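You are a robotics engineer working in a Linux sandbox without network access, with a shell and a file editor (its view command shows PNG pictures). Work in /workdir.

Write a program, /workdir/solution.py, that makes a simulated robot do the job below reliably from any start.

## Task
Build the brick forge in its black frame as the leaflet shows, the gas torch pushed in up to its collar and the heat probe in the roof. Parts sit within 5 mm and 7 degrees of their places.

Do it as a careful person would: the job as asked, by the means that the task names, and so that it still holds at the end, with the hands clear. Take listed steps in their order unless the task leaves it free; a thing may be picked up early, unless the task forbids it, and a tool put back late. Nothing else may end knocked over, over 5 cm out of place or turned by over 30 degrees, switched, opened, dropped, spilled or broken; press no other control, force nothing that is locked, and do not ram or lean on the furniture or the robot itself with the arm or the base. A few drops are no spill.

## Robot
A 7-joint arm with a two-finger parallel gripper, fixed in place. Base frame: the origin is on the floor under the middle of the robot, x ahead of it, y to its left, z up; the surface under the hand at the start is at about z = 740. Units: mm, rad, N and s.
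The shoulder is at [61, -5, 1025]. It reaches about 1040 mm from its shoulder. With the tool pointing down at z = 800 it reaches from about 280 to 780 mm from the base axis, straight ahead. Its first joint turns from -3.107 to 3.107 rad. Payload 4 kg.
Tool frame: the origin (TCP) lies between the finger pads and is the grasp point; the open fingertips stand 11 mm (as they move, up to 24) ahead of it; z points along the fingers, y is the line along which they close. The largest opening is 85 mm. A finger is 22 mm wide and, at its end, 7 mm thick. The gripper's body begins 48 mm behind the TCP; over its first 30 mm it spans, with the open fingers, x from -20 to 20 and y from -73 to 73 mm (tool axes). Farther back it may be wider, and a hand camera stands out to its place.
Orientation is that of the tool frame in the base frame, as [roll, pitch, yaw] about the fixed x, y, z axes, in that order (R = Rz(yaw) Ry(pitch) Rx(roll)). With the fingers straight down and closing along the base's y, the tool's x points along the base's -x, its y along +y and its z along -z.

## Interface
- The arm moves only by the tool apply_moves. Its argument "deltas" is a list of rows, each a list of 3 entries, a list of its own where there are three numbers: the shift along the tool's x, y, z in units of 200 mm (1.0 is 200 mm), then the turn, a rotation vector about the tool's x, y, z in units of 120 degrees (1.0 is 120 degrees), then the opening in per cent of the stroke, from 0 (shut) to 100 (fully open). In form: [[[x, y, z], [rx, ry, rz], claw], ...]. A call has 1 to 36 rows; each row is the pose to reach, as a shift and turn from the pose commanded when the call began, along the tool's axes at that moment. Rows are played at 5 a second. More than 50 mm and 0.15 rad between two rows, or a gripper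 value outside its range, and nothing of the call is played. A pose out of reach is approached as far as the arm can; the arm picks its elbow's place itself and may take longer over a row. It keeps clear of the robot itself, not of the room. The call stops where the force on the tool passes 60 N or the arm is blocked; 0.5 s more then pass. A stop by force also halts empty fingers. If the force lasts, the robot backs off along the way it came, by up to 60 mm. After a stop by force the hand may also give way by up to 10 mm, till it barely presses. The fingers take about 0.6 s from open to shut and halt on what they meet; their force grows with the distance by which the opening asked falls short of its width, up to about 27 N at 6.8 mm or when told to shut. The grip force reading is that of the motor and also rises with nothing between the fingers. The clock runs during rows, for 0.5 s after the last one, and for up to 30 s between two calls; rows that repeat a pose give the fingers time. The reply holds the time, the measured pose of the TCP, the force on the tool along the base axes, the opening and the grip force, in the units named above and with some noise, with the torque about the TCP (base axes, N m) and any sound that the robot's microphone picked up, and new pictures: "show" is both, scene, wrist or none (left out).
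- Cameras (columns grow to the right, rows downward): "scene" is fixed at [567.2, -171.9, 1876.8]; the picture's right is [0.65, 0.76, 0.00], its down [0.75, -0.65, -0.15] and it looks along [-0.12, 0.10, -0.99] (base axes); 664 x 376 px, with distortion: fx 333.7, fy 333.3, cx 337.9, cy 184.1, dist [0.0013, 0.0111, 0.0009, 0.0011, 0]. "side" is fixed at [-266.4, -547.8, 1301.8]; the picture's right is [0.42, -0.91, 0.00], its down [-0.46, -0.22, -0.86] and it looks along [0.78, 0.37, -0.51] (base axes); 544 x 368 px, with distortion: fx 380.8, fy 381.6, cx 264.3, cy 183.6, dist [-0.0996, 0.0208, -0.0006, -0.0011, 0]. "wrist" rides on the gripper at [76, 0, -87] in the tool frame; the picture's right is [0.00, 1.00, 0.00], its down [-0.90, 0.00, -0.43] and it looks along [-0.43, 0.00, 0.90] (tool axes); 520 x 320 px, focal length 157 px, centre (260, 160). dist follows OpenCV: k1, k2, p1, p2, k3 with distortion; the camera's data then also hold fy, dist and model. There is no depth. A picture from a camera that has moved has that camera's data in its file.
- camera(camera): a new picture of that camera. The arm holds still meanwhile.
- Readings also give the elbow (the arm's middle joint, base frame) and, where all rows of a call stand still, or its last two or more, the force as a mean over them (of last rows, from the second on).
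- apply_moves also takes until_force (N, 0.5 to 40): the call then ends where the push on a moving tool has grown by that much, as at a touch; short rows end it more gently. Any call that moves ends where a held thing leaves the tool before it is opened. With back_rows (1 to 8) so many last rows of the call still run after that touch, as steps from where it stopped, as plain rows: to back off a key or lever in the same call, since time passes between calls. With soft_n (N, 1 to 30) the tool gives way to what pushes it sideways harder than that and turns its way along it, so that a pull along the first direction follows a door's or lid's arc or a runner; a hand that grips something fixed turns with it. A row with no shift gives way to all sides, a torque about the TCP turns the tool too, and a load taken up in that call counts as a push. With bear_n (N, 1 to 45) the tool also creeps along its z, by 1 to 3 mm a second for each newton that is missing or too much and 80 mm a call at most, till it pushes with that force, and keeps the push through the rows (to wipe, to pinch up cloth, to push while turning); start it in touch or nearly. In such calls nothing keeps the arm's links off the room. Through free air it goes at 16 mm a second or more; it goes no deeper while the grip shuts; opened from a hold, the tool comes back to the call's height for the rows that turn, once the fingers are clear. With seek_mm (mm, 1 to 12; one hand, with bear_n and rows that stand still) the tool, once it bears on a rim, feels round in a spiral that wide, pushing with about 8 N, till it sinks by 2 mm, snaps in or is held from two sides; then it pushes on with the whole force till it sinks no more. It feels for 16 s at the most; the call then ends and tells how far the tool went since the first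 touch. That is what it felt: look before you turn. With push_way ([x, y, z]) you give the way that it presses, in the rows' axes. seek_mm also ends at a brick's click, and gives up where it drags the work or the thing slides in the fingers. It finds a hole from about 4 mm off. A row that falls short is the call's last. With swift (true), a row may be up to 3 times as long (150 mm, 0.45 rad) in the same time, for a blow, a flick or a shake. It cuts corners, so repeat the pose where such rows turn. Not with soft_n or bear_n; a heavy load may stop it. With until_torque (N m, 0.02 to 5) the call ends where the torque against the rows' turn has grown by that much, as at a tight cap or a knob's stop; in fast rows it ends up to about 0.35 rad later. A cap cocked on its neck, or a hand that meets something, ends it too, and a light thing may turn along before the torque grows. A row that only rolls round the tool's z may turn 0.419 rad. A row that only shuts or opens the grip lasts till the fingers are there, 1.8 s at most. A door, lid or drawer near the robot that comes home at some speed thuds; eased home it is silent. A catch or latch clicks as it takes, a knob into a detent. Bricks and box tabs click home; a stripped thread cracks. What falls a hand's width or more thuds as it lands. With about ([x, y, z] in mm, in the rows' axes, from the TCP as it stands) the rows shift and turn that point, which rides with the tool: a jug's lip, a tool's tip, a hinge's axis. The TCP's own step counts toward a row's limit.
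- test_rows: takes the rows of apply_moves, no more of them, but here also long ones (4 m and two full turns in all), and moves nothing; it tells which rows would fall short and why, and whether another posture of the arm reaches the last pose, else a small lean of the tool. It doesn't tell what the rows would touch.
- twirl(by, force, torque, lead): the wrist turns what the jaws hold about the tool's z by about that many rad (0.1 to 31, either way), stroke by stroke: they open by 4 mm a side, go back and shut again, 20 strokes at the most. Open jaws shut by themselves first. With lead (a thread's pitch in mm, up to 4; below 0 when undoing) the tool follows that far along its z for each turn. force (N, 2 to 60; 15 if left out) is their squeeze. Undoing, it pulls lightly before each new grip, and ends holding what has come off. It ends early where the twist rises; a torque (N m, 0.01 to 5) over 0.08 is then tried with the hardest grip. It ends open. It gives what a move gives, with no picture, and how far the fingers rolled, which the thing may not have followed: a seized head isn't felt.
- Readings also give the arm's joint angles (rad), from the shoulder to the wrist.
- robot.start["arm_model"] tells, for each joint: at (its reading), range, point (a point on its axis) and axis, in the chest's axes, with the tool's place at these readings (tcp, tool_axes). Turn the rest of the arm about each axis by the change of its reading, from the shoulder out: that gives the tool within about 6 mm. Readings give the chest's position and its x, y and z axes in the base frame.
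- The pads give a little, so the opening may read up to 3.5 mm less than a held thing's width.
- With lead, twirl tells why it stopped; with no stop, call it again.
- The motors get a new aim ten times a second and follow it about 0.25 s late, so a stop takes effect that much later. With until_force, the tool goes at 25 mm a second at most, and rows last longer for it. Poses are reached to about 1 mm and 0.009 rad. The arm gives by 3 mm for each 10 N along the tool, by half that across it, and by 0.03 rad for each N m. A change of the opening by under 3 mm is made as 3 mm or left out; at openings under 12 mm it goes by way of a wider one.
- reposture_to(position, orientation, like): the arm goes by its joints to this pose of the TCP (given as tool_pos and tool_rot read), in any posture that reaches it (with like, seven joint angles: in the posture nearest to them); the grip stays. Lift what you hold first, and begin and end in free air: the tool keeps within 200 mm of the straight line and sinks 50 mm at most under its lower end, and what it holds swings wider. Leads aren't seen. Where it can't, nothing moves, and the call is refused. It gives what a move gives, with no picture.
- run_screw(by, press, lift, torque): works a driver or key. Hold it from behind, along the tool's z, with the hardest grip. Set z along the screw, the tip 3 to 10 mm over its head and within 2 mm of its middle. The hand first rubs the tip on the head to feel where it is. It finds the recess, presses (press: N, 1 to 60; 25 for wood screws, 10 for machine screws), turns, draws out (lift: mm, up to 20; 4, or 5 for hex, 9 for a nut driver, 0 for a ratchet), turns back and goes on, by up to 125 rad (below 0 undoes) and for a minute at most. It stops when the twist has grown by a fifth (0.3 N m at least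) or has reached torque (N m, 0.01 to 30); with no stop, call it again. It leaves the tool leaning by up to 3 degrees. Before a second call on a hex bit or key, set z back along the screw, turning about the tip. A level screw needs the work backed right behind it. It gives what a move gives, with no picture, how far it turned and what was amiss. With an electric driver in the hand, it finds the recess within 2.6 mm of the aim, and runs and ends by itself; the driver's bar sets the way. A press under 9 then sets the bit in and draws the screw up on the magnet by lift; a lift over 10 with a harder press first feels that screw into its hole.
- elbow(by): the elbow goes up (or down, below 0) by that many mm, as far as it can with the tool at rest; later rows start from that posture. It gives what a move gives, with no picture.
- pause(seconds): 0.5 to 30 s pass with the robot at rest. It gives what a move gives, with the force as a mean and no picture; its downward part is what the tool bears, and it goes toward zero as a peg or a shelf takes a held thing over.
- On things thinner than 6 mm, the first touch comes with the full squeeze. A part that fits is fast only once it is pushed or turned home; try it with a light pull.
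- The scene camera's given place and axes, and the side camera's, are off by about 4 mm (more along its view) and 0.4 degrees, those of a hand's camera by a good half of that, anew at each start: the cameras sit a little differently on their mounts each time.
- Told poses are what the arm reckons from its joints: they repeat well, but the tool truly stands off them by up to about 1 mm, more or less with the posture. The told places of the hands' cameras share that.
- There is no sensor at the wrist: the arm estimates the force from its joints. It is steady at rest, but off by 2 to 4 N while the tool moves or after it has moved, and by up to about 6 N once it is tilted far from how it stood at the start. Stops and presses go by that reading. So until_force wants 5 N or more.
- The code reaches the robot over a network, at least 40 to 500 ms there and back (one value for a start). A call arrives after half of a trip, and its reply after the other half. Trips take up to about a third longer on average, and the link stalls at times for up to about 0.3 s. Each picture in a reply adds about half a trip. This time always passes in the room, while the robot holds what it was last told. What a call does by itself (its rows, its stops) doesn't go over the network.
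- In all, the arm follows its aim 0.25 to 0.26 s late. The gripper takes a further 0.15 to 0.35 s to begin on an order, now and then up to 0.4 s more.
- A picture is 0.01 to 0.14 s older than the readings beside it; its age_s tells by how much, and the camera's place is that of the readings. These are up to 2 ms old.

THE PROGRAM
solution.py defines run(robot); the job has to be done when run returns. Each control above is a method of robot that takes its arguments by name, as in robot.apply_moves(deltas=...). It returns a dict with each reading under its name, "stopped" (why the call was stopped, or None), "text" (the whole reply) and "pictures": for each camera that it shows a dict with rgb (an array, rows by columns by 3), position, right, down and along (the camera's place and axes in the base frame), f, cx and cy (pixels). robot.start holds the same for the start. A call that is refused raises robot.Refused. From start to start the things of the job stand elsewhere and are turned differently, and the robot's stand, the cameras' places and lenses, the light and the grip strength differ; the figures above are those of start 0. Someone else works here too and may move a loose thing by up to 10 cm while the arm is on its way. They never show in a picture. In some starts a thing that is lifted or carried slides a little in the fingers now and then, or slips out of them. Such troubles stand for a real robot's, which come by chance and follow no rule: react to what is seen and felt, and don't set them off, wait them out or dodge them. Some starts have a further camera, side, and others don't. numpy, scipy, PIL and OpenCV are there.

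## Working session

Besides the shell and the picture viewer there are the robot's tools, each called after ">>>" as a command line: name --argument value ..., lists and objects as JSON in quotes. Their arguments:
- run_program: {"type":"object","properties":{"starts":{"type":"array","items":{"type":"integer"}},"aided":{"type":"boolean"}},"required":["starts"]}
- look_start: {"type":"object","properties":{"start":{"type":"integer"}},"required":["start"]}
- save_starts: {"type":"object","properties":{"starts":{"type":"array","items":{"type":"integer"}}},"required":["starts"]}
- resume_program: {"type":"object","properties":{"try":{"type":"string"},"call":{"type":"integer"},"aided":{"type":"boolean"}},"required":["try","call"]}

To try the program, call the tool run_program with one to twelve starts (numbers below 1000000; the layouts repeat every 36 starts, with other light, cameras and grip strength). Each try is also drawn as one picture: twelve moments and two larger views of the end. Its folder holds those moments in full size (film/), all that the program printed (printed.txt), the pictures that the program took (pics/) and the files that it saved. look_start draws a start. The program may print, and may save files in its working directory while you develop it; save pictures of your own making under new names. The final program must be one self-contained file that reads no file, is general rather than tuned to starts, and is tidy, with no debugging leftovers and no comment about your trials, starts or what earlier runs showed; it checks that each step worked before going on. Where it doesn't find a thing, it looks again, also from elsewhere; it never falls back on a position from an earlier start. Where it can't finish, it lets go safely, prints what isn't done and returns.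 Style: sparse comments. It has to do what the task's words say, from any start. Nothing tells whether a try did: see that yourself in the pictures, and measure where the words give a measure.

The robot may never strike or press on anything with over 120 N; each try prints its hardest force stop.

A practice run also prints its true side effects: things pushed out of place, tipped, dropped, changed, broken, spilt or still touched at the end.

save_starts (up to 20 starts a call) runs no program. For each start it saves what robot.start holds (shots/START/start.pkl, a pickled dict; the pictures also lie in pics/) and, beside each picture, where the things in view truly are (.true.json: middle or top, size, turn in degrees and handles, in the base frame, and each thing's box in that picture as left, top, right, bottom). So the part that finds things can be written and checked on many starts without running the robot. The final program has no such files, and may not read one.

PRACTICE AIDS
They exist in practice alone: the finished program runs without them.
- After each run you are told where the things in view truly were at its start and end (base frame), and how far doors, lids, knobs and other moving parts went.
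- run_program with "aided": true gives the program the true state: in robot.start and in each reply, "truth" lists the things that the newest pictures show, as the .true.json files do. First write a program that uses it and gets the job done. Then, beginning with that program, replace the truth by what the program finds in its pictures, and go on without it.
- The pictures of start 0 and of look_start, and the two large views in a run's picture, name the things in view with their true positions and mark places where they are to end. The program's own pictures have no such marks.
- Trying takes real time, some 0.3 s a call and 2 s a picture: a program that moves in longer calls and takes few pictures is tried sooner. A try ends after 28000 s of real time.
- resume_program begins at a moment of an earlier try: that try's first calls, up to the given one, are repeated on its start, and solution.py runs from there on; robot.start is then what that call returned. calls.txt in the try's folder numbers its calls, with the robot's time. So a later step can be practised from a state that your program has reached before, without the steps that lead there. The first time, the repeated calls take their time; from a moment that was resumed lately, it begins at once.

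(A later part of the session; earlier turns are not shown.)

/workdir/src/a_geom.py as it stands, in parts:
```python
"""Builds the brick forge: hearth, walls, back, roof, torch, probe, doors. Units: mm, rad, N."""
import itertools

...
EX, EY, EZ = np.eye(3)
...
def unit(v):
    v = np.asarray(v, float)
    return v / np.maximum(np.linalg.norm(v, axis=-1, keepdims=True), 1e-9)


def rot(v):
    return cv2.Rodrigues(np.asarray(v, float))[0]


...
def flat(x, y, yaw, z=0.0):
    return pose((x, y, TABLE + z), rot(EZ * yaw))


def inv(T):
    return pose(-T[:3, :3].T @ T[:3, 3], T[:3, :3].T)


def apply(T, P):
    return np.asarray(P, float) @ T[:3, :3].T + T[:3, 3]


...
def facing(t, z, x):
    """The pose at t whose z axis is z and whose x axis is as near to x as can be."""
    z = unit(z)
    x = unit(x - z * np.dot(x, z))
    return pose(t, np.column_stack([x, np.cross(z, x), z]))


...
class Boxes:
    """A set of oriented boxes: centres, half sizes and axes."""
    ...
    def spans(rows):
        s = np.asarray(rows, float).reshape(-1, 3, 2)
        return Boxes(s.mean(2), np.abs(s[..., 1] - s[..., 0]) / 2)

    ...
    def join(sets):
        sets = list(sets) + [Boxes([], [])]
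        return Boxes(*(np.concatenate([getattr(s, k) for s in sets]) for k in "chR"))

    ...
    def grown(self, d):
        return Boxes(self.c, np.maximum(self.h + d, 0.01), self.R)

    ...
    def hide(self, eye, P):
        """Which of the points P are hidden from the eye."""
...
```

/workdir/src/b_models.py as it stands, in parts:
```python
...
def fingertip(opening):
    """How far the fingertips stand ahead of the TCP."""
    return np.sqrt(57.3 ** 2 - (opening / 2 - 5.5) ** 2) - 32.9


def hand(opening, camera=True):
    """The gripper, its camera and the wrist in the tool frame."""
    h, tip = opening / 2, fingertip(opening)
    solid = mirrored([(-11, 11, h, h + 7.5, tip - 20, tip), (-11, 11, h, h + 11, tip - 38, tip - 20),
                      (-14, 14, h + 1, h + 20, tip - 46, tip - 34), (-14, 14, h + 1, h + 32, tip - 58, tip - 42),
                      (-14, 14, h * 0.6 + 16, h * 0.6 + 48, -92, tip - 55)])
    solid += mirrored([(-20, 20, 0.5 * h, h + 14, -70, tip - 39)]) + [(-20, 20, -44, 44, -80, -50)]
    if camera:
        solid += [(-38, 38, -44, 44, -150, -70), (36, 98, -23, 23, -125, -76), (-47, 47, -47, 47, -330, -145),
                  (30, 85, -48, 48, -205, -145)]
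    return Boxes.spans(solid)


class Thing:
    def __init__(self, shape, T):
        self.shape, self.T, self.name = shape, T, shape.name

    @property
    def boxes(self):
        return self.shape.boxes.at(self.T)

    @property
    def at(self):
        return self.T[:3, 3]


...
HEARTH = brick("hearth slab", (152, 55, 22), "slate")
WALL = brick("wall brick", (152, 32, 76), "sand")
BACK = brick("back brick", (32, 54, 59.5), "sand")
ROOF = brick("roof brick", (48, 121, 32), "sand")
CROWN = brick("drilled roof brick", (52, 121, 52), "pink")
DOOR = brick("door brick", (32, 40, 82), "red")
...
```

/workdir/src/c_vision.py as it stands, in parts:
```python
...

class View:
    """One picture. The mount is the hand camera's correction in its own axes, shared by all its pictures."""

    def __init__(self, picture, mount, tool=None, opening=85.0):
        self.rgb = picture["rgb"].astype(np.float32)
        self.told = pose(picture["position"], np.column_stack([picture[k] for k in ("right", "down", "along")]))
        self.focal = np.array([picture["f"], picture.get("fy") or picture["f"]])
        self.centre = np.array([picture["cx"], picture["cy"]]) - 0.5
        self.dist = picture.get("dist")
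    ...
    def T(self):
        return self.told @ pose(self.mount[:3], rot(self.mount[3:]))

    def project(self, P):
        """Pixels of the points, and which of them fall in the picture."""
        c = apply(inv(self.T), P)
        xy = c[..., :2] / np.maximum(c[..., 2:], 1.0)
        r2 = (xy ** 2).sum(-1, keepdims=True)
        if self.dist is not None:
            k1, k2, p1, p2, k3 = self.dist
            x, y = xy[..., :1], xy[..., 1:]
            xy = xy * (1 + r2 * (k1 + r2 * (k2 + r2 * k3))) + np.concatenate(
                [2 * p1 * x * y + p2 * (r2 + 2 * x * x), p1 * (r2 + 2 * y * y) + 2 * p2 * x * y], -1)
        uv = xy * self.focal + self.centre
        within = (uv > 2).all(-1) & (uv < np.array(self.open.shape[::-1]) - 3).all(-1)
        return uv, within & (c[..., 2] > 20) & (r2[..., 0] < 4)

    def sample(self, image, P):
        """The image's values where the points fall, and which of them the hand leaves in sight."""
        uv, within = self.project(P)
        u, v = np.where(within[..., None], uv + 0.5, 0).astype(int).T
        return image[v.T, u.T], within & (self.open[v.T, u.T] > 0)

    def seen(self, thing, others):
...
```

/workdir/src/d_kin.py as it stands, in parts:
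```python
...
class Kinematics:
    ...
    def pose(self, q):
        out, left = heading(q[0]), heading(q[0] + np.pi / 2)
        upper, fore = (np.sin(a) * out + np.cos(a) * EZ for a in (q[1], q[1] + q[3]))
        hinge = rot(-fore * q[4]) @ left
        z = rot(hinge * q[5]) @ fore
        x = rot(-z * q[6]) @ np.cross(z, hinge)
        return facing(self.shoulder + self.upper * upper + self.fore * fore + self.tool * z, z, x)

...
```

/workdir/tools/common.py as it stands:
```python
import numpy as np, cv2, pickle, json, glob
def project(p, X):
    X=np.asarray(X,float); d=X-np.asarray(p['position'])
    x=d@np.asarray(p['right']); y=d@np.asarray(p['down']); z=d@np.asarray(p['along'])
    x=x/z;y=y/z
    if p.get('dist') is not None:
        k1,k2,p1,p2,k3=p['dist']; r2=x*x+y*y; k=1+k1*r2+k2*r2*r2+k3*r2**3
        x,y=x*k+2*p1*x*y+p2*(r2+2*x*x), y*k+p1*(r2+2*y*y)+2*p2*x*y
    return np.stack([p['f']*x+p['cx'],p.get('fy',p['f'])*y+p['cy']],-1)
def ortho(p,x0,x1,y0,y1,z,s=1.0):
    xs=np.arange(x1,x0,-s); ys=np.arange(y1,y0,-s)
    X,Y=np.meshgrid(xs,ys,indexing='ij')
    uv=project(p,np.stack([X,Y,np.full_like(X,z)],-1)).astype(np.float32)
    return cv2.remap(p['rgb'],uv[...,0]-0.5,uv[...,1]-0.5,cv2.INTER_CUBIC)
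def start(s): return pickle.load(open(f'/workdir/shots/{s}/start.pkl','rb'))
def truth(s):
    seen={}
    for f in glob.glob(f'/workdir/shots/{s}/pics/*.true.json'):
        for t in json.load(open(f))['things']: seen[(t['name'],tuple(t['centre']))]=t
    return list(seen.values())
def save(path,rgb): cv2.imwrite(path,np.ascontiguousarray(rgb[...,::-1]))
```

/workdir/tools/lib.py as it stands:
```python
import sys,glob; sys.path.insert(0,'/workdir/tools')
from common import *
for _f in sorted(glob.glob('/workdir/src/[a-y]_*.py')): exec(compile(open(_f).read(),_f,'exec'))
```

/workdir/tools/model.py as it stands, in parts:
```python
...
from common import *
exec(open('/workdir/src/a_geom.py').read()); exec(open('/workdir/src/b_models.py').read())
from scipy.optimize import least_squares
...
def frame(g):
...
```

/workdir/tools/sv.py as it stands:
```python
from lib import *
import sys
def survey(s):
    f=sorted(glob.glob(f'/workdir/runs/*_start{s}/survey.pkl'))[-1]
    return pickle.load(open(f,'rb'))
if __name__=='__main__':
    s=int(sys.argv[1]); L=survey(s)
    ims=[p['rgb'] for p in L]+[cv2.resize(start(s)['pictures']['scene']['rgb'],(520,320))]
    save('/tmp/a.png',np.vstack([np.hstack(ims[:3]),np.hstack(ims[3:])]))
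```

View /tmp/a.png

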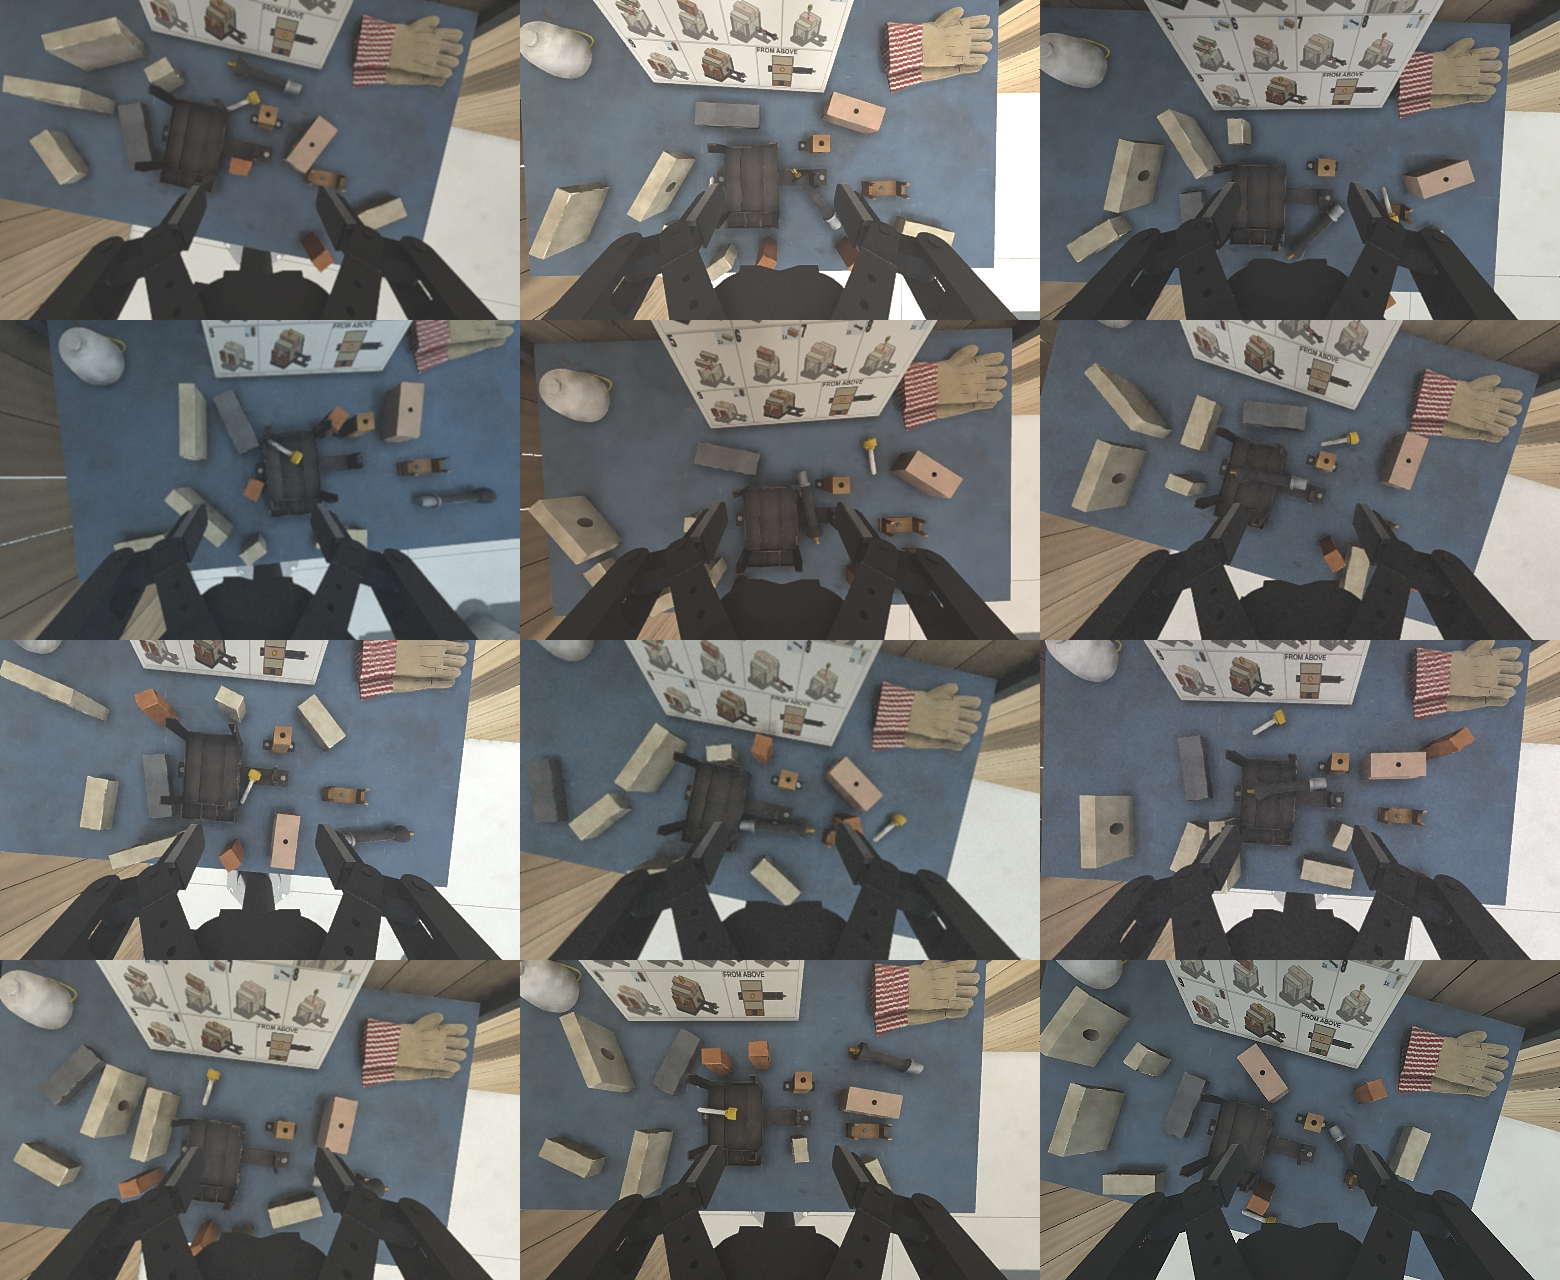

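```bash
cd /workdir/tools; python3 -c "
from lib import *
for t in truth(13): print({k:v for k,v in t.items() if k not in ('box',)})
print(start(13).keys())
"; cat col.py
```

```text
{'name': 'hearth slab', 'centre': [625.0, 111.0, 751.0], 'size': [55.0, 152.0, 22.0], 'yaw': 167.0, 'tilt': 0, 'foot_top_z': [740.0, 762.0]}
{'name': 'plain wall brick', 'centre': [333.0, 204.0, 778.0], 'size': [32.0, 152.0, 76.0], 'yaw': 24.0, 'tilt': 0, 'foot_top_z': [740.0, 816.0]}
{'name': 'drilled wall brick', 'centre': [476.0, 453.0, 778.0], 'size': [32.0, 152.0, 76.0], 'yaw': 128.0, 'tilt': 0, 'foot_top_z': [740.0, 816.0]}
{'name': 'back brick', 'centre': [477.0, 172.0, 770.0], 'size': [54.0, 32.0, 60.0], 'yaw': -96.0, 'tilt': 0, 'foot_top_z': [740.0, 799.0]}
{'name': 'roof brick', 'centre': [323.0, 410.0, 756.0], 'size': [121.0, 48.0, 32.0], 'yaw': 34.0, 'tilt': 0, 'foot_top_z': [740.0, 772.0]}
{'name': 'door brick', 'centre': [301.0, 89.0, 781.0], 'size': [40.0, 32.0, 82.0], 'yaw': 15.0, 'tilt': 0, 'foot_top_z': [740.0, 822.0]}
{'name': 'roof brick', 'centre': [322.0, -344.0, 756.0], 'size': [121.0, 48.0, 32.0], 'yaw': -1.0, 'tilt': 0, 'foot_top_z': [740.0, 772.0]}
{'name': 'door brick', 'centre': [323.0, -194.0, 781.0], 'size': [40.0, 32.0, 82.0], 'yaw': -2.0, 'tilt': 0, 'foot_top_z': [740.0, 822.0]}
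{'name': 'drilled roof brick', 'centre': [571.0, -360.0, 766.0], 'size': [121.0, 52.0, 52.0], 'yaw': -124.0, 'tilt': 0, 'foot_top_z': [740.0, 792.0]}
{'name': 'gas torch', 'centre': [499.0, -85.0, 759.0], 'size': [180.0, 41.0, 41.0], 'yaw': -169.0, 'tilt': 23, 'foot_top_z': [729.0, 788.0]}
{'name': 'heat probe', 'centre': [618.0, -245.0, 750.0], 'size': [28.0, 28.0, 89.0], 'yaw': 102.0, 'tilt': 82, 'foot_top_z': [730.0, 771.0]}
dict_keys(['stopped', 'text', 'time_s', 'tool_pos', 'tool_rot', 'ft_force', 'wrist_torque', 'opening', 'finger_force', 'joint angles', 'elbow', 'chest position', 'chest axes', 'pictures', 'arm_model'])
from lib import *
import collections
def feat(rgb):
    l=np.log(cv2.GaussianBlur(rgb.astype(np.float32),(0,0),0.7)+2)
    return np.stack([l.mean(2),l[...,0]-l[...,2],l[...,1]-(l[...,0]+l[...,2])/2],-1)
D=collections.defaultdict(list)
for s in range(36):
    st=start(s)
    for c in ('scene','wrist'):
        p=st['pictures'][c]; F=feat(p['rgb']); H,W=F.shape[:2]
        def samp(X):
            uv=project(p,X).reshape(-1,2); ok=(uv[:,0]>2)&(uv[:,0]<W-2)&(uv[:,1]>2)&(uv[:,1]<(H-2 if c=='scene' else 185))
            return F[uv[ok,1].astype(int),uv[ok,0].astype(int)]
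        a,r=np.meshgrid(np.linspace(-1.4,1.4,140),np.linspace(300,850,60)); v=samp(np.stack([r*np.cos(a),r*np.sin(a),740+0*r],-1))
        m=v[v[:,1]<=np.percentile(v[:,1],15)]; m=np.median(m,0)
        for i in range(3): k=np.linalg.norm((v-m)[:,1:],axis=1)<0.15; m=np.median(v[k],0)
        D[c,'table'].append(m); D[c,'tablesd'].append(v[k].std(0))
        for t in truth(s):
            X=np.array(t['centre']); n=t['name']; y=np.radians(t['yaw'])
            if n=='gas torch':
                for nn,d in (('nozzle',-75),('barrel',0),('brass',84)):
                    q=samp(X+heading(y)*d+[0,0,4]);  
                    if len(q): D[c,nn].append(q[0]-m)
            elif 'brick' in n or 'slab' in n:
                X[2]=t['foot_top_z'][1]; q=samp(X+np.array([heading(y)*i+heading(y+np.pi/2)*j for i in(-9,9) for j in (-9,9)]))
                if len(q): D[c,n.replace('plain ','').replace('drilled wall','wall')].append(np.median(q,0)-m)
            elif n=='heat probe':
                q=samp(X+np.array([heading(a)*r for a in np.arange(0,6.3,.3) for r in (30,35)]))
                if len(q): D[c,'yellow'].append(q[q[:,1].argmax()]-m); D[c,'stem'].append(samp(X)[0]-m) if len(samp(X)) else 0
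for k in sorted(D):
    v=np.array(D[k]); print(k,len(v),*[np.percentile(v[:,i],[10,50,90]).round(2) for i in range(3)])
```

```bash
cd /workdir/tools; cat >> sv.py <<'E'
SH={'hearth slab':HEARTH,'plain wall brick':WALL,'drilled wall brick':WALL,'back brick':BACK,'roof brick':ROOF,'door brick':DOOR,'drilled roof brick':CROWN}
def true_things(tr):
    out=[]
    for t in tr:
        if t['name'] in SH:
            c=t['centre']; th=Thing(SH[t['name']],pose(c,rot(EZ*np.radians(t['yaw']+90)))); th.tname=t['name']; out.append(th)
    return out
def views(s,mount=None):
    mount=np.zeros(6) if mount is None else mount
    return [View(p,mount,p['tool'],min(85,p['opening'])) for p in survey(s)]
HAVE=sorted({int(f.split('start')[1].split('/')[0]) for f in glob.glob('/workdir/runs/*/survey.pkl')})
E
python3 - <<'E'
import re
s=open('sv.py').read()
a=s.index("if __name__"); b=s.index("SH=")
open('sv.py','w').write(s[:a]+s[b:])
E
cat > col2.py <<'E'
from sv import *
import collections
D=collections.defaultdict(list)
for s in HAVE:
    th=true_things(truth(s))
    for v in views(s):
        a,r=np.meshgrid(np.linspace(-2,2,140),np.linspace(300,850,60)); t,ok=v.sample(v.tone,np.stack([r*np.cos(a),r*np.sin(a),740+0*r],-1)); t=t[ok]
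        m=np.median(t[t[:,1]<=np.percentile(t[:,1],15)],0)
        for i in range(3): k=np.linalg.norm((t-m)*[.25,1,1],axis=1)<0.12; m=np.median(t[k],0)
        D['table'].append((s,m,t[k][::20]-m))
        eye=v.T[:3,3]
        for x in th:
            h=x.shape.boxes.h[0]; others=Boxes.join(o.boxes for o in th if o is not x)
            for k in range(3):
              for sg in (-1,1):
                n=x.T[:3,k]*sg
                if np.dot(unit(eye-x.at-n*h[k]),n)<0.25: continue
                P=(np.random.rand(25,3)*2-1)*(h-5); P[:,k]=sg*h[k]; P=apply(x.T,P)
                t,ok=v.sample(v.tone,P); ok&=~others.hide(eye,P)
                if ok.any(): D[x.shape.colour+(' top' if k==2 else ' side')].append((s,m,t[ok]-m))
for k in sorted(D):
    v=np.concatenate([d[2] for d in D[k]]); print(f'{k:11}',len(v),*[np.percentile(v[:,i],[3,15,50,85,97]).round(2) for i in range(3)])
for s in HAVE:
    f=lambda k:np.median(np.concatenate([d[2] for d in D[k] if d[0]==s]),0).round(2)
    print(s,np.median([d[1] for d in D['table'] if d[0]==s],0).round(2),np.std([d[1] for d in D['table'] if d[0]==s],0).round(2),f('sand top'),f('sand side'),f('pink top'),f('slate top'))
E
python3 col2.py
```

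```text
pink side   1668 [-0.53 -0.42 -0.14  0.12  0.23] [0.29 0.35 0.41 0.45 0.49] [-0.04 -0.03 -0.02 -0.    0.01]
pink top    1489 [0.17 0.37 0.41 0.46 0.5 ] [0.46 0.49 0.5  0.52 0.54] [-0.03 -0.02 -0.01 -0.01  0.  ]
red side    2498 [-0.66 -0.57 -0.35 -0.19 -0.06] [0.22 0.4  0.62 0.74 0.81] [-0.06 -0.05 -0.04 -0.03 -0.01]
red top     1912 [-0.01  0.04  0.08  0.12  0.15] [0.56 0.81 0.85 0.87 0.89] [-0.05 -0.04 -0.03 -0.02 -0.01]
sand side   5713 [-0.56 -0.37 -0.01  0.2   0.34] [0.21 0.28 0.34 0.37 0.41] [-0.    0.01  0.02  0.03  0.04]
sand top    5472 [0.33 0.39 0.45 0.5  0.55] [0.36 0.39 0.41 0.43 0.45] [0.03 0.03 0.04 0.04 0.05]
slate side  1378 [-0.69 -0.59 -0.45 -0.32 -0.1 ] [0.09 0.14 0.18 0.22 0.25] [-0.02 -0.02 -0.01  0.    0.01]
slate top   1358 [-0.62 -0.07 -0.01  0.05  0.08] [0.19 0.2  0.21 0.23 0.25] [-0.02 -0.01 -0.    0.    0.01]
table       5411 [-0.24 -0.11 -0.    0.07  0.13] [-0.06 -0.04  0.    0.04  0.08] [-0.01 -0.01 -0.    0.01  0.01]
0 [ 4.49 -0.24  0.01] [0.04 0.01 0.  ] [0.46 0.42 0.04] [-0.04  0.35  0.02] [ 0.44  0.51 -0.02] [-0.04  0.22 -0.  ]
1 [ 4.65 -0.24  0.01] [0.03 0.01 0.  ] [0.46 0.41 0.04] [-0.01  0.35  0.03] [ 0.42  0.5  -0.01] [ 0.    0.21 -0.01]
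2 [ 4.62 -0.23  0.02] [0.04 0.01 0.  ] [0.45 0.41 0.04] [-0.02  0.33  0.02] [ 0.43  0.49 -0.01] [-0.   0.2 -0. ]
3 [ 4.55 -0.21  0.  ] [0.04 0.01 0.  ] [0.47 0.41 0.04] [0.02 0.33 0.03] [ 0.4   0.5  -0.01] [-0.01  0.22 -0.  ]
4 [ 4.83 -0.16  0.01] [0.02 0.01 0.  ] [0.44 0.39 0.04] [-0.19  0.33  0.02] [ 0.42  0.51 -0.02] [ 0.01  0.2  -0.  ]
10 [ 4.56 -0.22  0.  ] [0.03 0.01 0.  ] [0.44 0.41 0.04] [0.01 0.33 0.02] [ 0.45  0.49 -0.02] [-0.01  0.21 -0.01]
12 [ 4.53 -0.34  0.02] [0.03 0.01 0.  ] [0.46 0.4  0.03] [0.09 0.34 0.02] [ 0.41  0.52 -0.02] [ 0.02  0.21 -0.  ]
13 [ 4.56 -0.11  0.  ] [0.02 0.01 0.  ] [0.45 0.41 0.04] [-0.01  0.34  0.02] [ 0.47  0.49 -0.01] [ 0.01  0.22 -0.  ]
14 [ 4.56 -0.19  0.  ] [0.06 0.01 0.  ] [0.44 0.42 0.04] [0.02 0.34 0.03] [ 0.41  0.51 -0.02] [-0.    0.22  0.  ]
19 [ 4.7  -0.23  0.01] [0.04 0.01 0.  ] [0.45 0.42 0.04] [0.03 0.32 0.02] [ 0.4   0.5  -0.01] [-0.03  0.21 -0.01]
22 [ 4.62 -0.23  0.02] [0.04 0.01 0.  ] [0.47 0.41 0.04] [-0.15  0.33  0.03] [ 0.43  0.5  -0.01] [-0.02  0.22 -0.  ]
24 [ 4.56 -0.22 -0.01] [0.05 0.   0.  ] [0.45 0.41 0.04] [-0.3   0.35  0.03] [ 0.41  0.51 -0.02] [-0.    0.21 -0.  ]
29 [ 4.63 -0.18  0.02] [0.04 0.01 0.  ] [0.44 0.41 0.04] [-0.09  0.33  0.02] [ 0.38  0.51 -0.02] [-0.04  0.22 -0.  ]
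31 [ 4.59 -0.18  0.02] [0.06 0.01 0.  ] [0.46 0.41 0.04] [-0.03  0.34  0.02] [ 0.43  0.5  -0.01] [ 0.01  0.23 -0.  ]
34 [ 4.51 -0.27  0.02] [0.05 0.01 0.  ] [0.46 0.42 0.04] [0.   0.35 0.03] [ 0.36  0.53 -0.01] [-0.02  0.21 -0.  ]
```

```bash
cd /workdir/tools; cat > col3.py <<'E'
from sv import *
v=views(29)[1]
a,r=np.meshgrid(np.linspace(-2,2,140),np.linspace(300,850,60)); t,ok=v.sample(v.tone,np.stack([r*np.cos(a),r*np.sin(a),740+0*r],-1)); t=t[ok]
m=np.median(t[t[:,1]<=np.percentile(t[:,1],15)],0)
for i in range(3): k=np.linalg.norm((t-m)*[.25,1,1],axis=1)<0.12; m=np.median(t[k],0)
T=v.tone-m
ims=[v.rgb]+[cv2.applyColorMap(np.clip((T[...,i]-lo)/(hi-lo)*255,0,255).astype(np.uint8),cv2.COLORMAP_TURBO)[...,::-1] for i,(lo,hi) in enumerate([(-1,1),(-.1,1.1),(-.1,.15)])]
ims=[cv2.resize(np.uint8(i)[:250],None,fx=1.8,fy=1.8,interpolation=cv2.INTER_NEAREST) for i in ims]
save('/tmp/a.png',np.vstack([np.hstack(ims[:2]),np.hstack(ims[2:])]))
F=flat(475.8,160.3,0)
for n,P in dict(holder=[80,-155+12,70],holder2=[62,-155,40],floor=[0,0,14],ledge=[0,45,19.5],arm=[0,-100,4.5]).items():
    for w in views(29):
        t,ok=w.sample(w.tone,apply(F,[P]))
        if ok[0]: print(n,(t[0]-m).round(2),end=' ')
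    print()
E
python3 col3.py
```

```text
holder [0.11 0.71 0.03] holder [0.1  0.71 0.04] holder [0.1  0.7  0.04] 
holder2 [0.17 0.71 0.04] holder2 [-0.24  0.58 -0.  ] holder2 [-0.01  0.64  0.02] 
floor [-0.28  0.3  -0.02] floor [-0.33  0.34 -0.01] floor [-0.39  0.34 -0.02] 
ledge [-0.37  0.23 -0.02] ledge [-0.46  0.27 -0.02] 
arm [-0.29  0.28 -0.01] arm [-0.36  0.28 -0.01] arm [-0.47  0.26 -0.03] 
```

View /tmp/a.png

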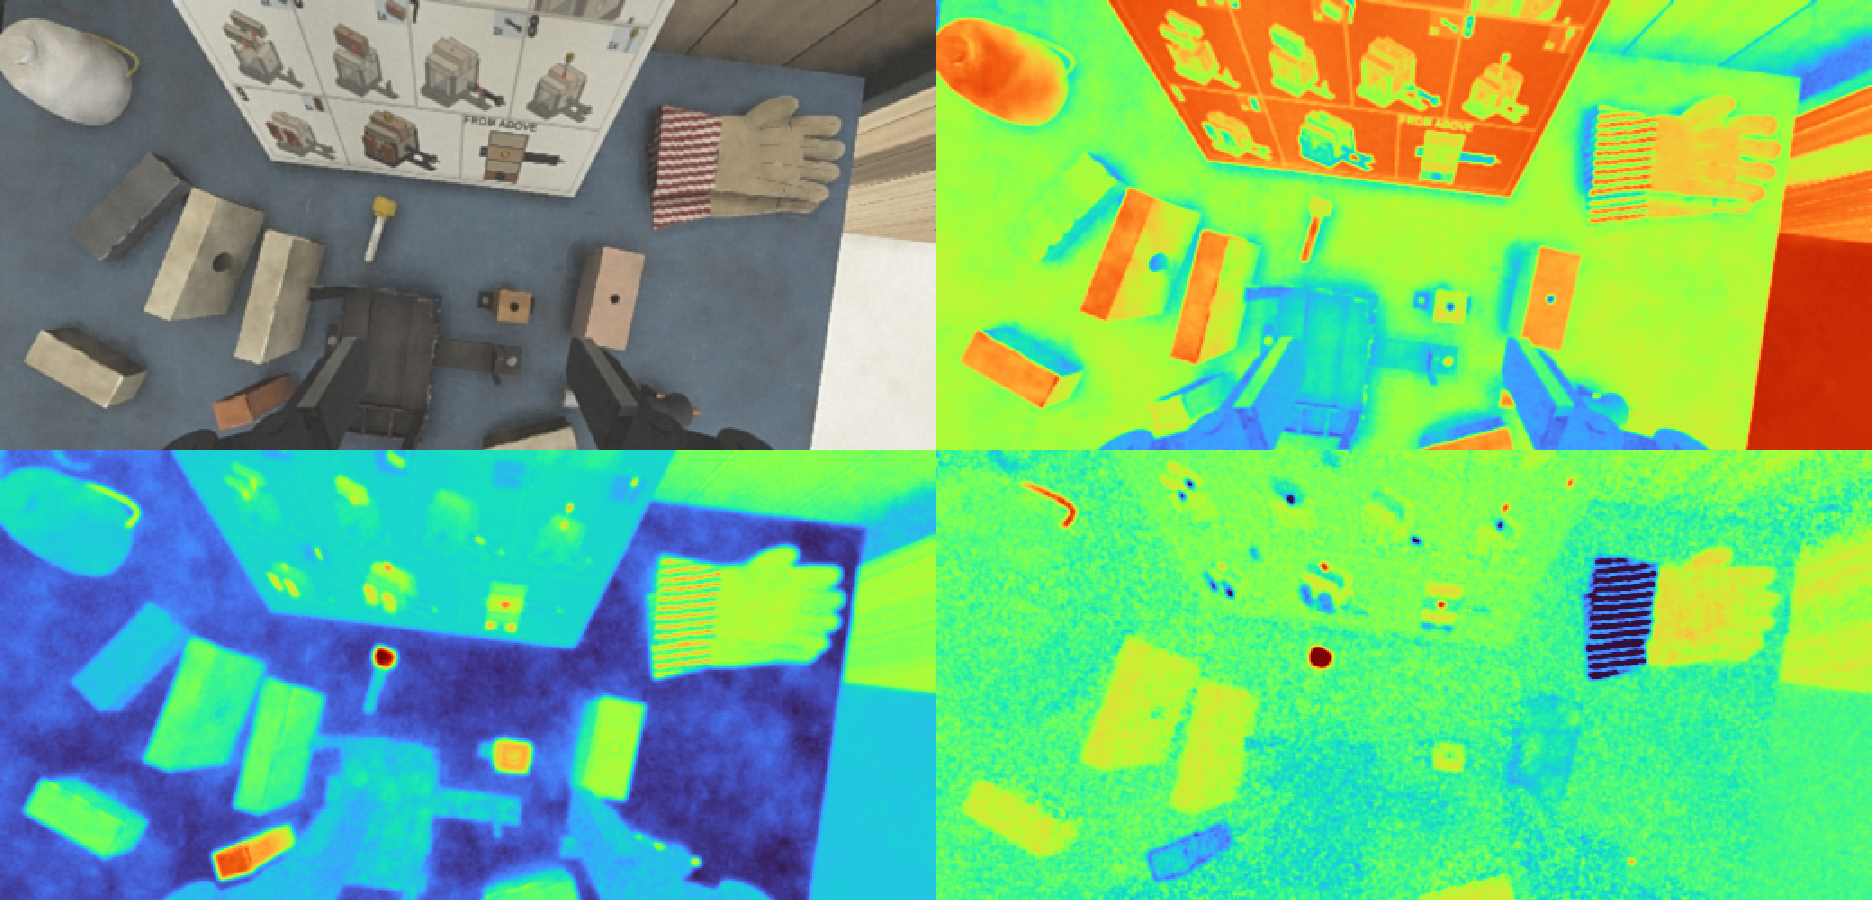

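```bash
cd /workdir; python3 - <<'E'
s=open('src/c_vision.py').read()
a=s.index('class View:'); b=s.index('    def project(self, P):')
s=s[:a]+'''# Colours in full light and in shade against the table's: log brightness, log red/blue, log green.
PALETTE = {
    "table": ((0.12, 0.0, 0.0), (-0.6, -0.02, 0.0), 0.05),
    "sand": ((0.5, 0.42, 0.04), (-0.55, 0.28, 0.012), 0.04),
    "pink": ((0.45, 0.51, -0.014), (-0.5, 0.36, -0.028), 0.04),
    "red": ((0.1, 0.86, -0.03), (-0.65, 0.52, -0.045), 0.08),
    "slate": ((0.03, 0.21, 0.0), (-0.65, 0.17, -0.01), 0.035),
    "iron": ((-0.3, 0.27, -0.015), (-1.1, 0.2, -0.01), 0.06),
    "wood": ((0.15, 0.72, 0.04), (-0.6, 0.52, 0.01), 0.06),
    "steel": ((0.9, 0.23, 0.0), (0.25, 0.2, 0.0), 0.05),
    "brass": ((0.1, 0.8, 0.09), (-0.35, 0.55, 0.05), 0.11),
    "yellow": ((0.25, 1.15, 0.3), (-0.5, 0.7, 0.17), 0.16)}


class Camera:
    """What the pictures of one camera share: the correction of its place, in its own axes, and the table's colour."""

    def __init__(self):
        self.mount, self.table = np.zeros(6), np.zeros(3)

    def learn_table(self, views, P):
        """The table is the bluest thing about the points P."""
        tones = np.concatenate([t[ok] for t, ok in (v.sample(v.tone, P) for v in views)])
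        self.table = np.median(tones[tones[:, 1] <= np.percentile(tones[:, 1], 12)], 0)
        for _ in range(3):
            self.table = np.median(tones[np.linalg.norm((tones - self.table) * [0.25, 1, 1], axis=1) < 0.12], 0)


class View:
    def __init__(self, picture, camera, tool=None, opening=85.0):
        self.rgb = picture["rgb"].astype(np.float32)
        self.told = pose(picture["position"], np.column_stack([picture[k] for k in ("right", "down", "along")]))
        self.focal = np.array([picture["f"], picture.get("fy") or picture["f"]])
        self.centre = np.array([picture["cx"], picture["cy"]]) - 0.5
        self.dist = picture.get("dist")
        self.camera, self.tool, self.maps = camera, tool, {}
        self.blind = Boxes([], []) if tool is None else hand(opening, camera=False).grown(1.5).at(tool)
        log = np.log(cv2.GaussianBlur(self.rgb, (0, 0), 0.6) + 2)
        self.tone = np.dstack([log.mean(2), log[..., 0] - log[..., 2], log[..., 1] - (log[..., 0] + log[..., 2]) / 2])
        self.open = self.uncovered(self.blind, np.ones(self.rgb.shape[:2], np.uint8))

    @property
    def T(self):
        return self.told @ pose(self.camera.mount[:3], rot(self.camera.mount[3:]))

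    def uncovered(self, boxes, mask):
        mask = mask.copy()
        for corners in boxes.corners():
            if (apply(inv(self.T), corners)[:, 2] > 0).any():
                uv = np.clip(self.project(corners)[0], -5000, 5000)
                cv2.fillConvexPoly(mask, cv2.convexHull(np.int32(uv + 0.5)), 0)
        return mask

    def like(self, colour, lit=False):
        """For each pixel, from 0 to 1, how well it matches the colour; with lit, as on a face turned up."""
        if (colour, lit) not in self.maps:
            light, shade, tolerance = PALETTE[colour]
            scale = np.float32([0.09, tolerance, 0.3 * tolerance + 0.002])
            d = (self.tone - np.float32(self.camera.table + light)) / scale
            way = np.float32(np.subtract(shade, light)) / scale
            d -= np.clip(d @ way / (way @ way), 0, 0.2 if lit else 1)[..., None] * way
            self.maps[colour, lit] = 1 / (1 + ((d * d).sum(2) / 6) ** 3)
        return self.maps[colour, lit]

'''+s[b:]
s=s.replace('''    def sample(self, image, P):
        """The image's values where the points fall, and which of them the hand leaves in sight."""
        uv, within = self.project(P)
        u, v = np.where(within[..., None], uv + 0.5, 0).astype(int).T
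        return image[v.T, u.T], within & (self.open[v.T, u.T] > 0)
''','''    def sample(self, image, P, mask=None):
        """The image's values where the points fall, and which of them the hand or the mask leaves in sight."""
        uv, within = self.project(P)
        u, v = np.moveaxis(np.where(within[..., None], uv + 0.5, 0).astype(int), -1, 0)
        return image[v, u], within & ((self.open if mask is None else mask)[v, u] > 0)
''')
open('src/c_vision.py','w').write(s)
s=open('tools/sv.py').read()
a=s.index('def views'); b=s.index('HAVE=')
s=s[:a]+'''def views(s):
    cam=Camera(); V=[View(p,cam,p['tool'],min(85,p['opening'])) for p in survey(s)]
    a,r=np.meshgrid(np.linspace(-2,2,140),np.linspace(350,800,40))
    cam.learn_table(V,np.stack([r*np.cos(a),r*np.sin(a),740+0*r],-1))
    return V
'''+s[b:]
open('tools/sv.py','w').write(s)
E
cd tools; cat > cls.py <<'E'
from sv import *
COL=dict(table=(0,0,120),sand=(230,220,150),pink=(255,130,200),red=(255,0,0),slate=(0,200,200),iron=(70,70,70),wood=(160,100,0),steel=(255,255,255),brass=(0,160,0),yellow=(255,255,0))
def cls(v):
    L=np.stack([v.like(c,c=='slate') for c in COL],-1)
    im=np.array(list(COL.values()))[L.argmax(2)]*L.max(2)[...,None]
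    im[v.open==0]*=0.4; im[v.open==0,1]+=60
    return np.uint8(im)
if __name__=='__main__':
    rows=[]
    for s,i in ((14,1),(13,3),(12,1)):
        v=views(s)[i]; rows.append(np.hstack([np.uint8(v.rgb),cls(v)]))
    save('/tmp/a.png',cv2.resize(np.vstack(rows),None,fx=1.5,fy=1.5,interpolation=cv2.INTER_NEAREST))
E
python3 cls.py
```

```text
Traceback (most recent call last):
  File "/workdir/tools/cls.py", line 11, in <module>
    v=views(s)[i]; rows.append(np.hstack([np.uint8(v.rgb),cls(v)]))
      ~~~~~^^^
  File "/workdir/tools/sv.py", line 14, in views
    cam=Camera(); V=[View(p,cam,p['tool'],min(85,p['opening'])) for p in survey(s)]
                     ~~~~^^^^^^^^^^^^^^^^^^^^^^^^^^^^^^^^^^^^^^
  File "/workdir/src/c_vision.py", line 44, in __init__
    self.open = self.uncovered(self.blind, np.ones(self.rgb.shape[:2], np.uint8))
                ~~~~~~~~~~~~~~^^^^^^^^^^^^^^^^^^^^^^^^^^^^^^^^^^^^^^^^^^^^^^^^^^^
  File "/workdir/src/c_vision.py", line 54, in uncovered
    uv = np.clip(self.project(corners)[0], -5000, 5000)
                 ~~~~~~~~~~~~^^^^^^^^^
  File "/workdir/src/c_vision.py", line 80, in project
    within = (uv > 2).all(-1) & (uv < np.array(self.open.shape[::-1]) - 3).all(-1)
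                                               ^^^^^^^^^
AttributeError: 'View' object has no attribute 'open'
```

View /tmp/a.png

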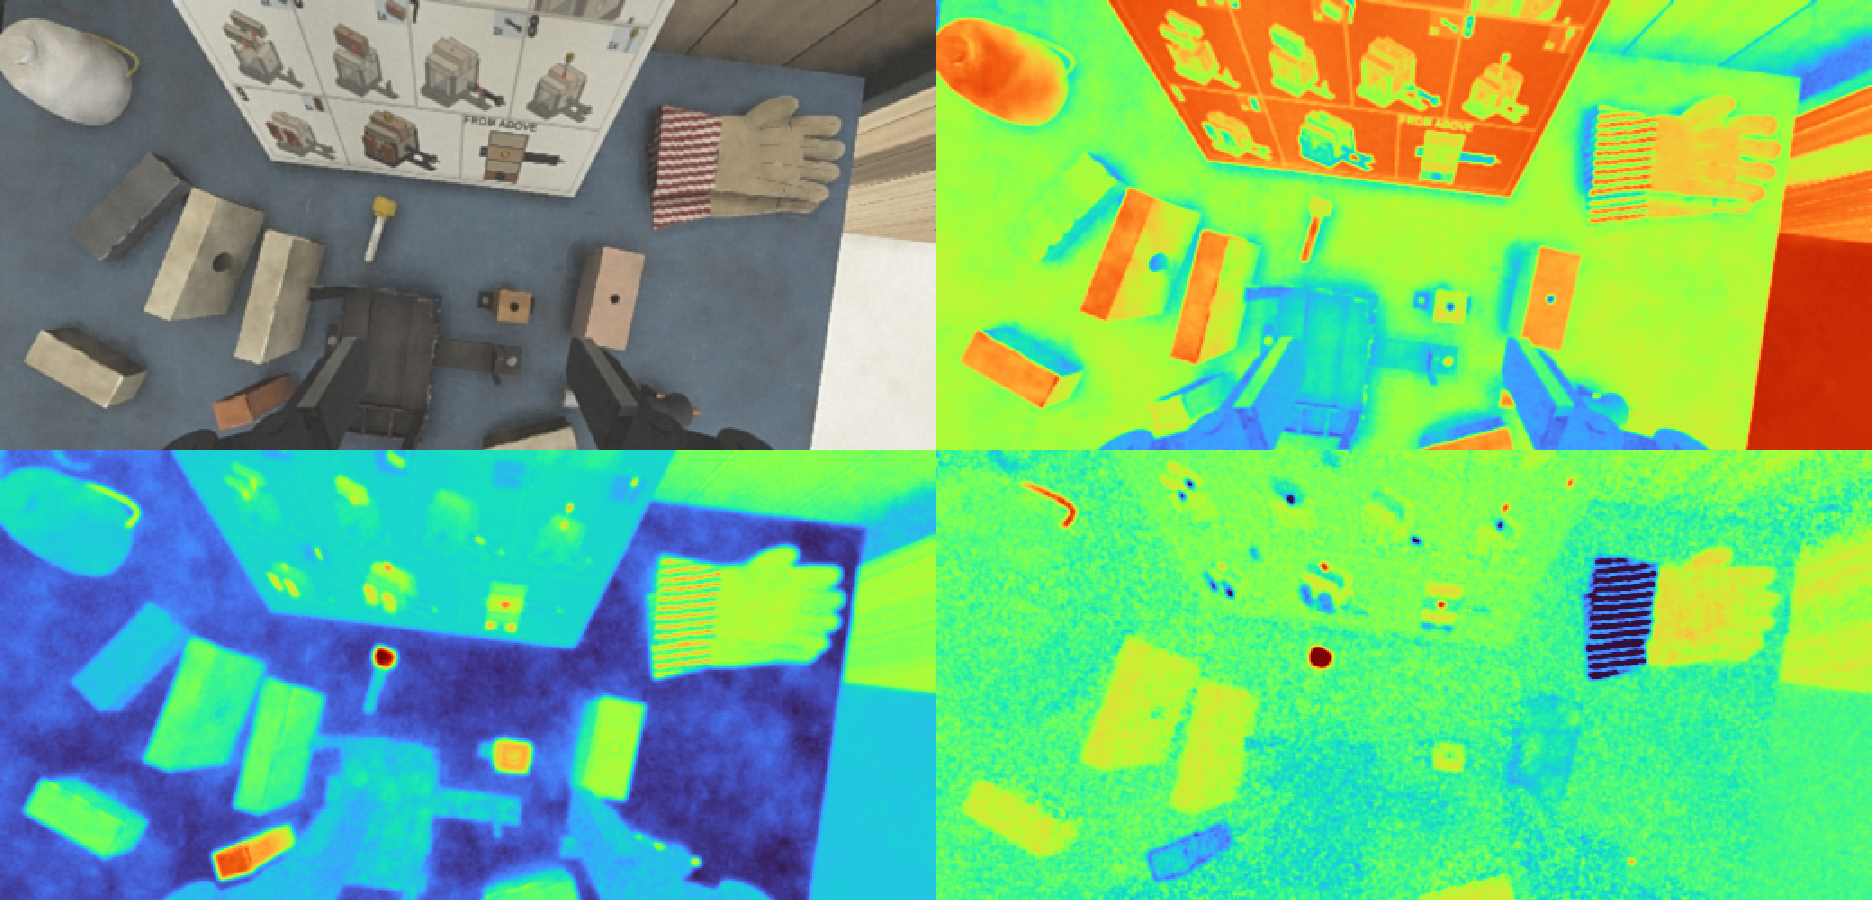

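```bash
cd /workdir; sed -i 's/np.array(self.open.shape\[::-1\])/np.array(self.rgb.shape[1::-1])/' src/c_vision.py; cd tools; python3 cls.py
```

```text
(no output)
```

View /tmp/a.png

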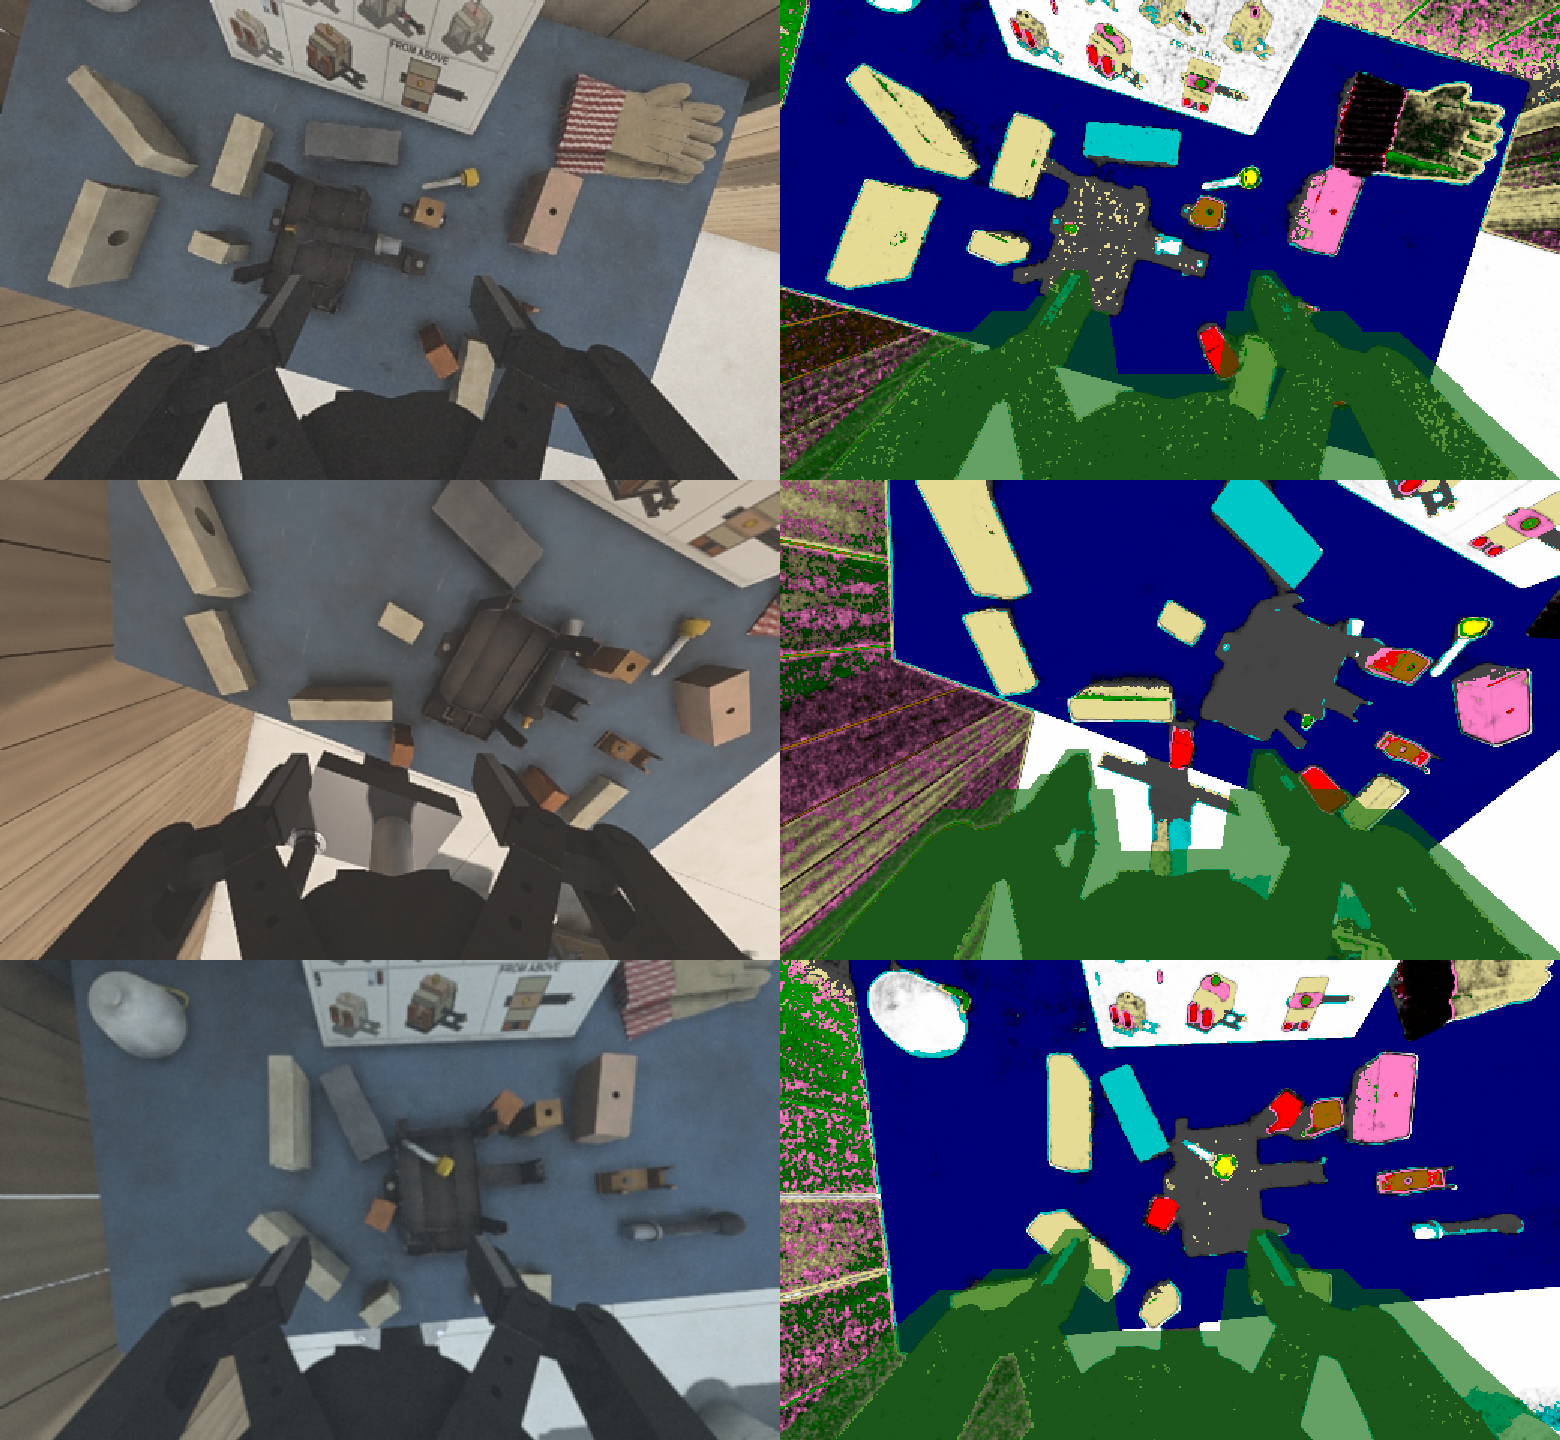

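```bash
cd /workdir; python3 - <<'E'
s=open('src/b_models.py').read()
a=s.index('def hand('); b=s.index('class Thing')
s=s[:a]+'''@functools.lru_cache(maxsize=None)
def hand(opening, camera=True):
    """The gripper, its camera and the wrist in the tool frame."""
    h, tip = opening / 2, fingertip(opening)
    root, joint = np.array([0, 13.2, -77.5]), np.array([0, h + 7.5, tip - 44.5])
    crank = np.array([0, 30.6, -83.5]) + rot(EX * (0.7 - np.arcsin((h - 5.5) / 57.3))) @ [0, 31.5, -3.75]
    heel = joint + [0, 18, -6.5]
    links = [(root, joint, 19.5, 6), (crank, heel, 13.5, 5.5), (heel, joint + [0, 0, 8], 13.5, 5.5),
             (crank, np.array([0, 30.6, -83.5]), 12, 7)]
    side = Boxes.join([Boxes((a + b) / 2, [wide, thick, np.linalg.norm(b - a) / 2 + 0.7 * thick],
                             facing(a, b - a, EX)[:3, :3]) for a, b, wide, thick in links]
                      + [Boxes.spans([(-11, 11, h, h + 7.5, tip - 20, tip), (-11, 11, h, h + 9, tip - 38, tip - 20)])])
    body = [(-22, 22, -24, 24, -90, -62), (-31, 31, -40, 40, -105, -75)]
    if camera:
        body += [(-38, 38, -44, 44, -150, -88), (36, 98, -23, 23, -125, -76), (-47, 47, -47, 47, -330, -145),
                 (30, 85, -48, 48, -205, -145)]
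    return Boxes.join([side, side.at(pose(R=rot(EZ * np.pi))), Boxes.spans(body)])


'''+s[b:]
open('src/b_models.py','w').write(s)
s=open('src/a_geom.py').read()
s=s.replace("import itertools","import functools\nimport itertools")
open('src/a_geom.py','w').write(s)
s=open('src/c_vision.py').read()
s=s.replace("hand(opening, camera=False).grown(1.5)","hand(round(opening), False).grown(1.0)")
open('src/c_vision.py','w').write(s)
E
cd tools; cat > hv.py <<'E'
from sv import *
v=views(4)[4]
im=cv2.resize(np.uint8(255*(v.rgb/255)**0.6),None,fx=3,fy=3,interpolation=cv2.INTER_CUBIC)
for c in hand(85,False).at(v.tool).corners():
    uv=(v.project(c)[0]+.5)*3-.5
    cv2.polylines(im,[cv2.convexHull(np.int32(np.clip(uv,-5000,5000)))],True,(255,0,0),1)
save('/tmp/a.png',im[480:])
E
python3 hv.py
```

```text
(no output)
```

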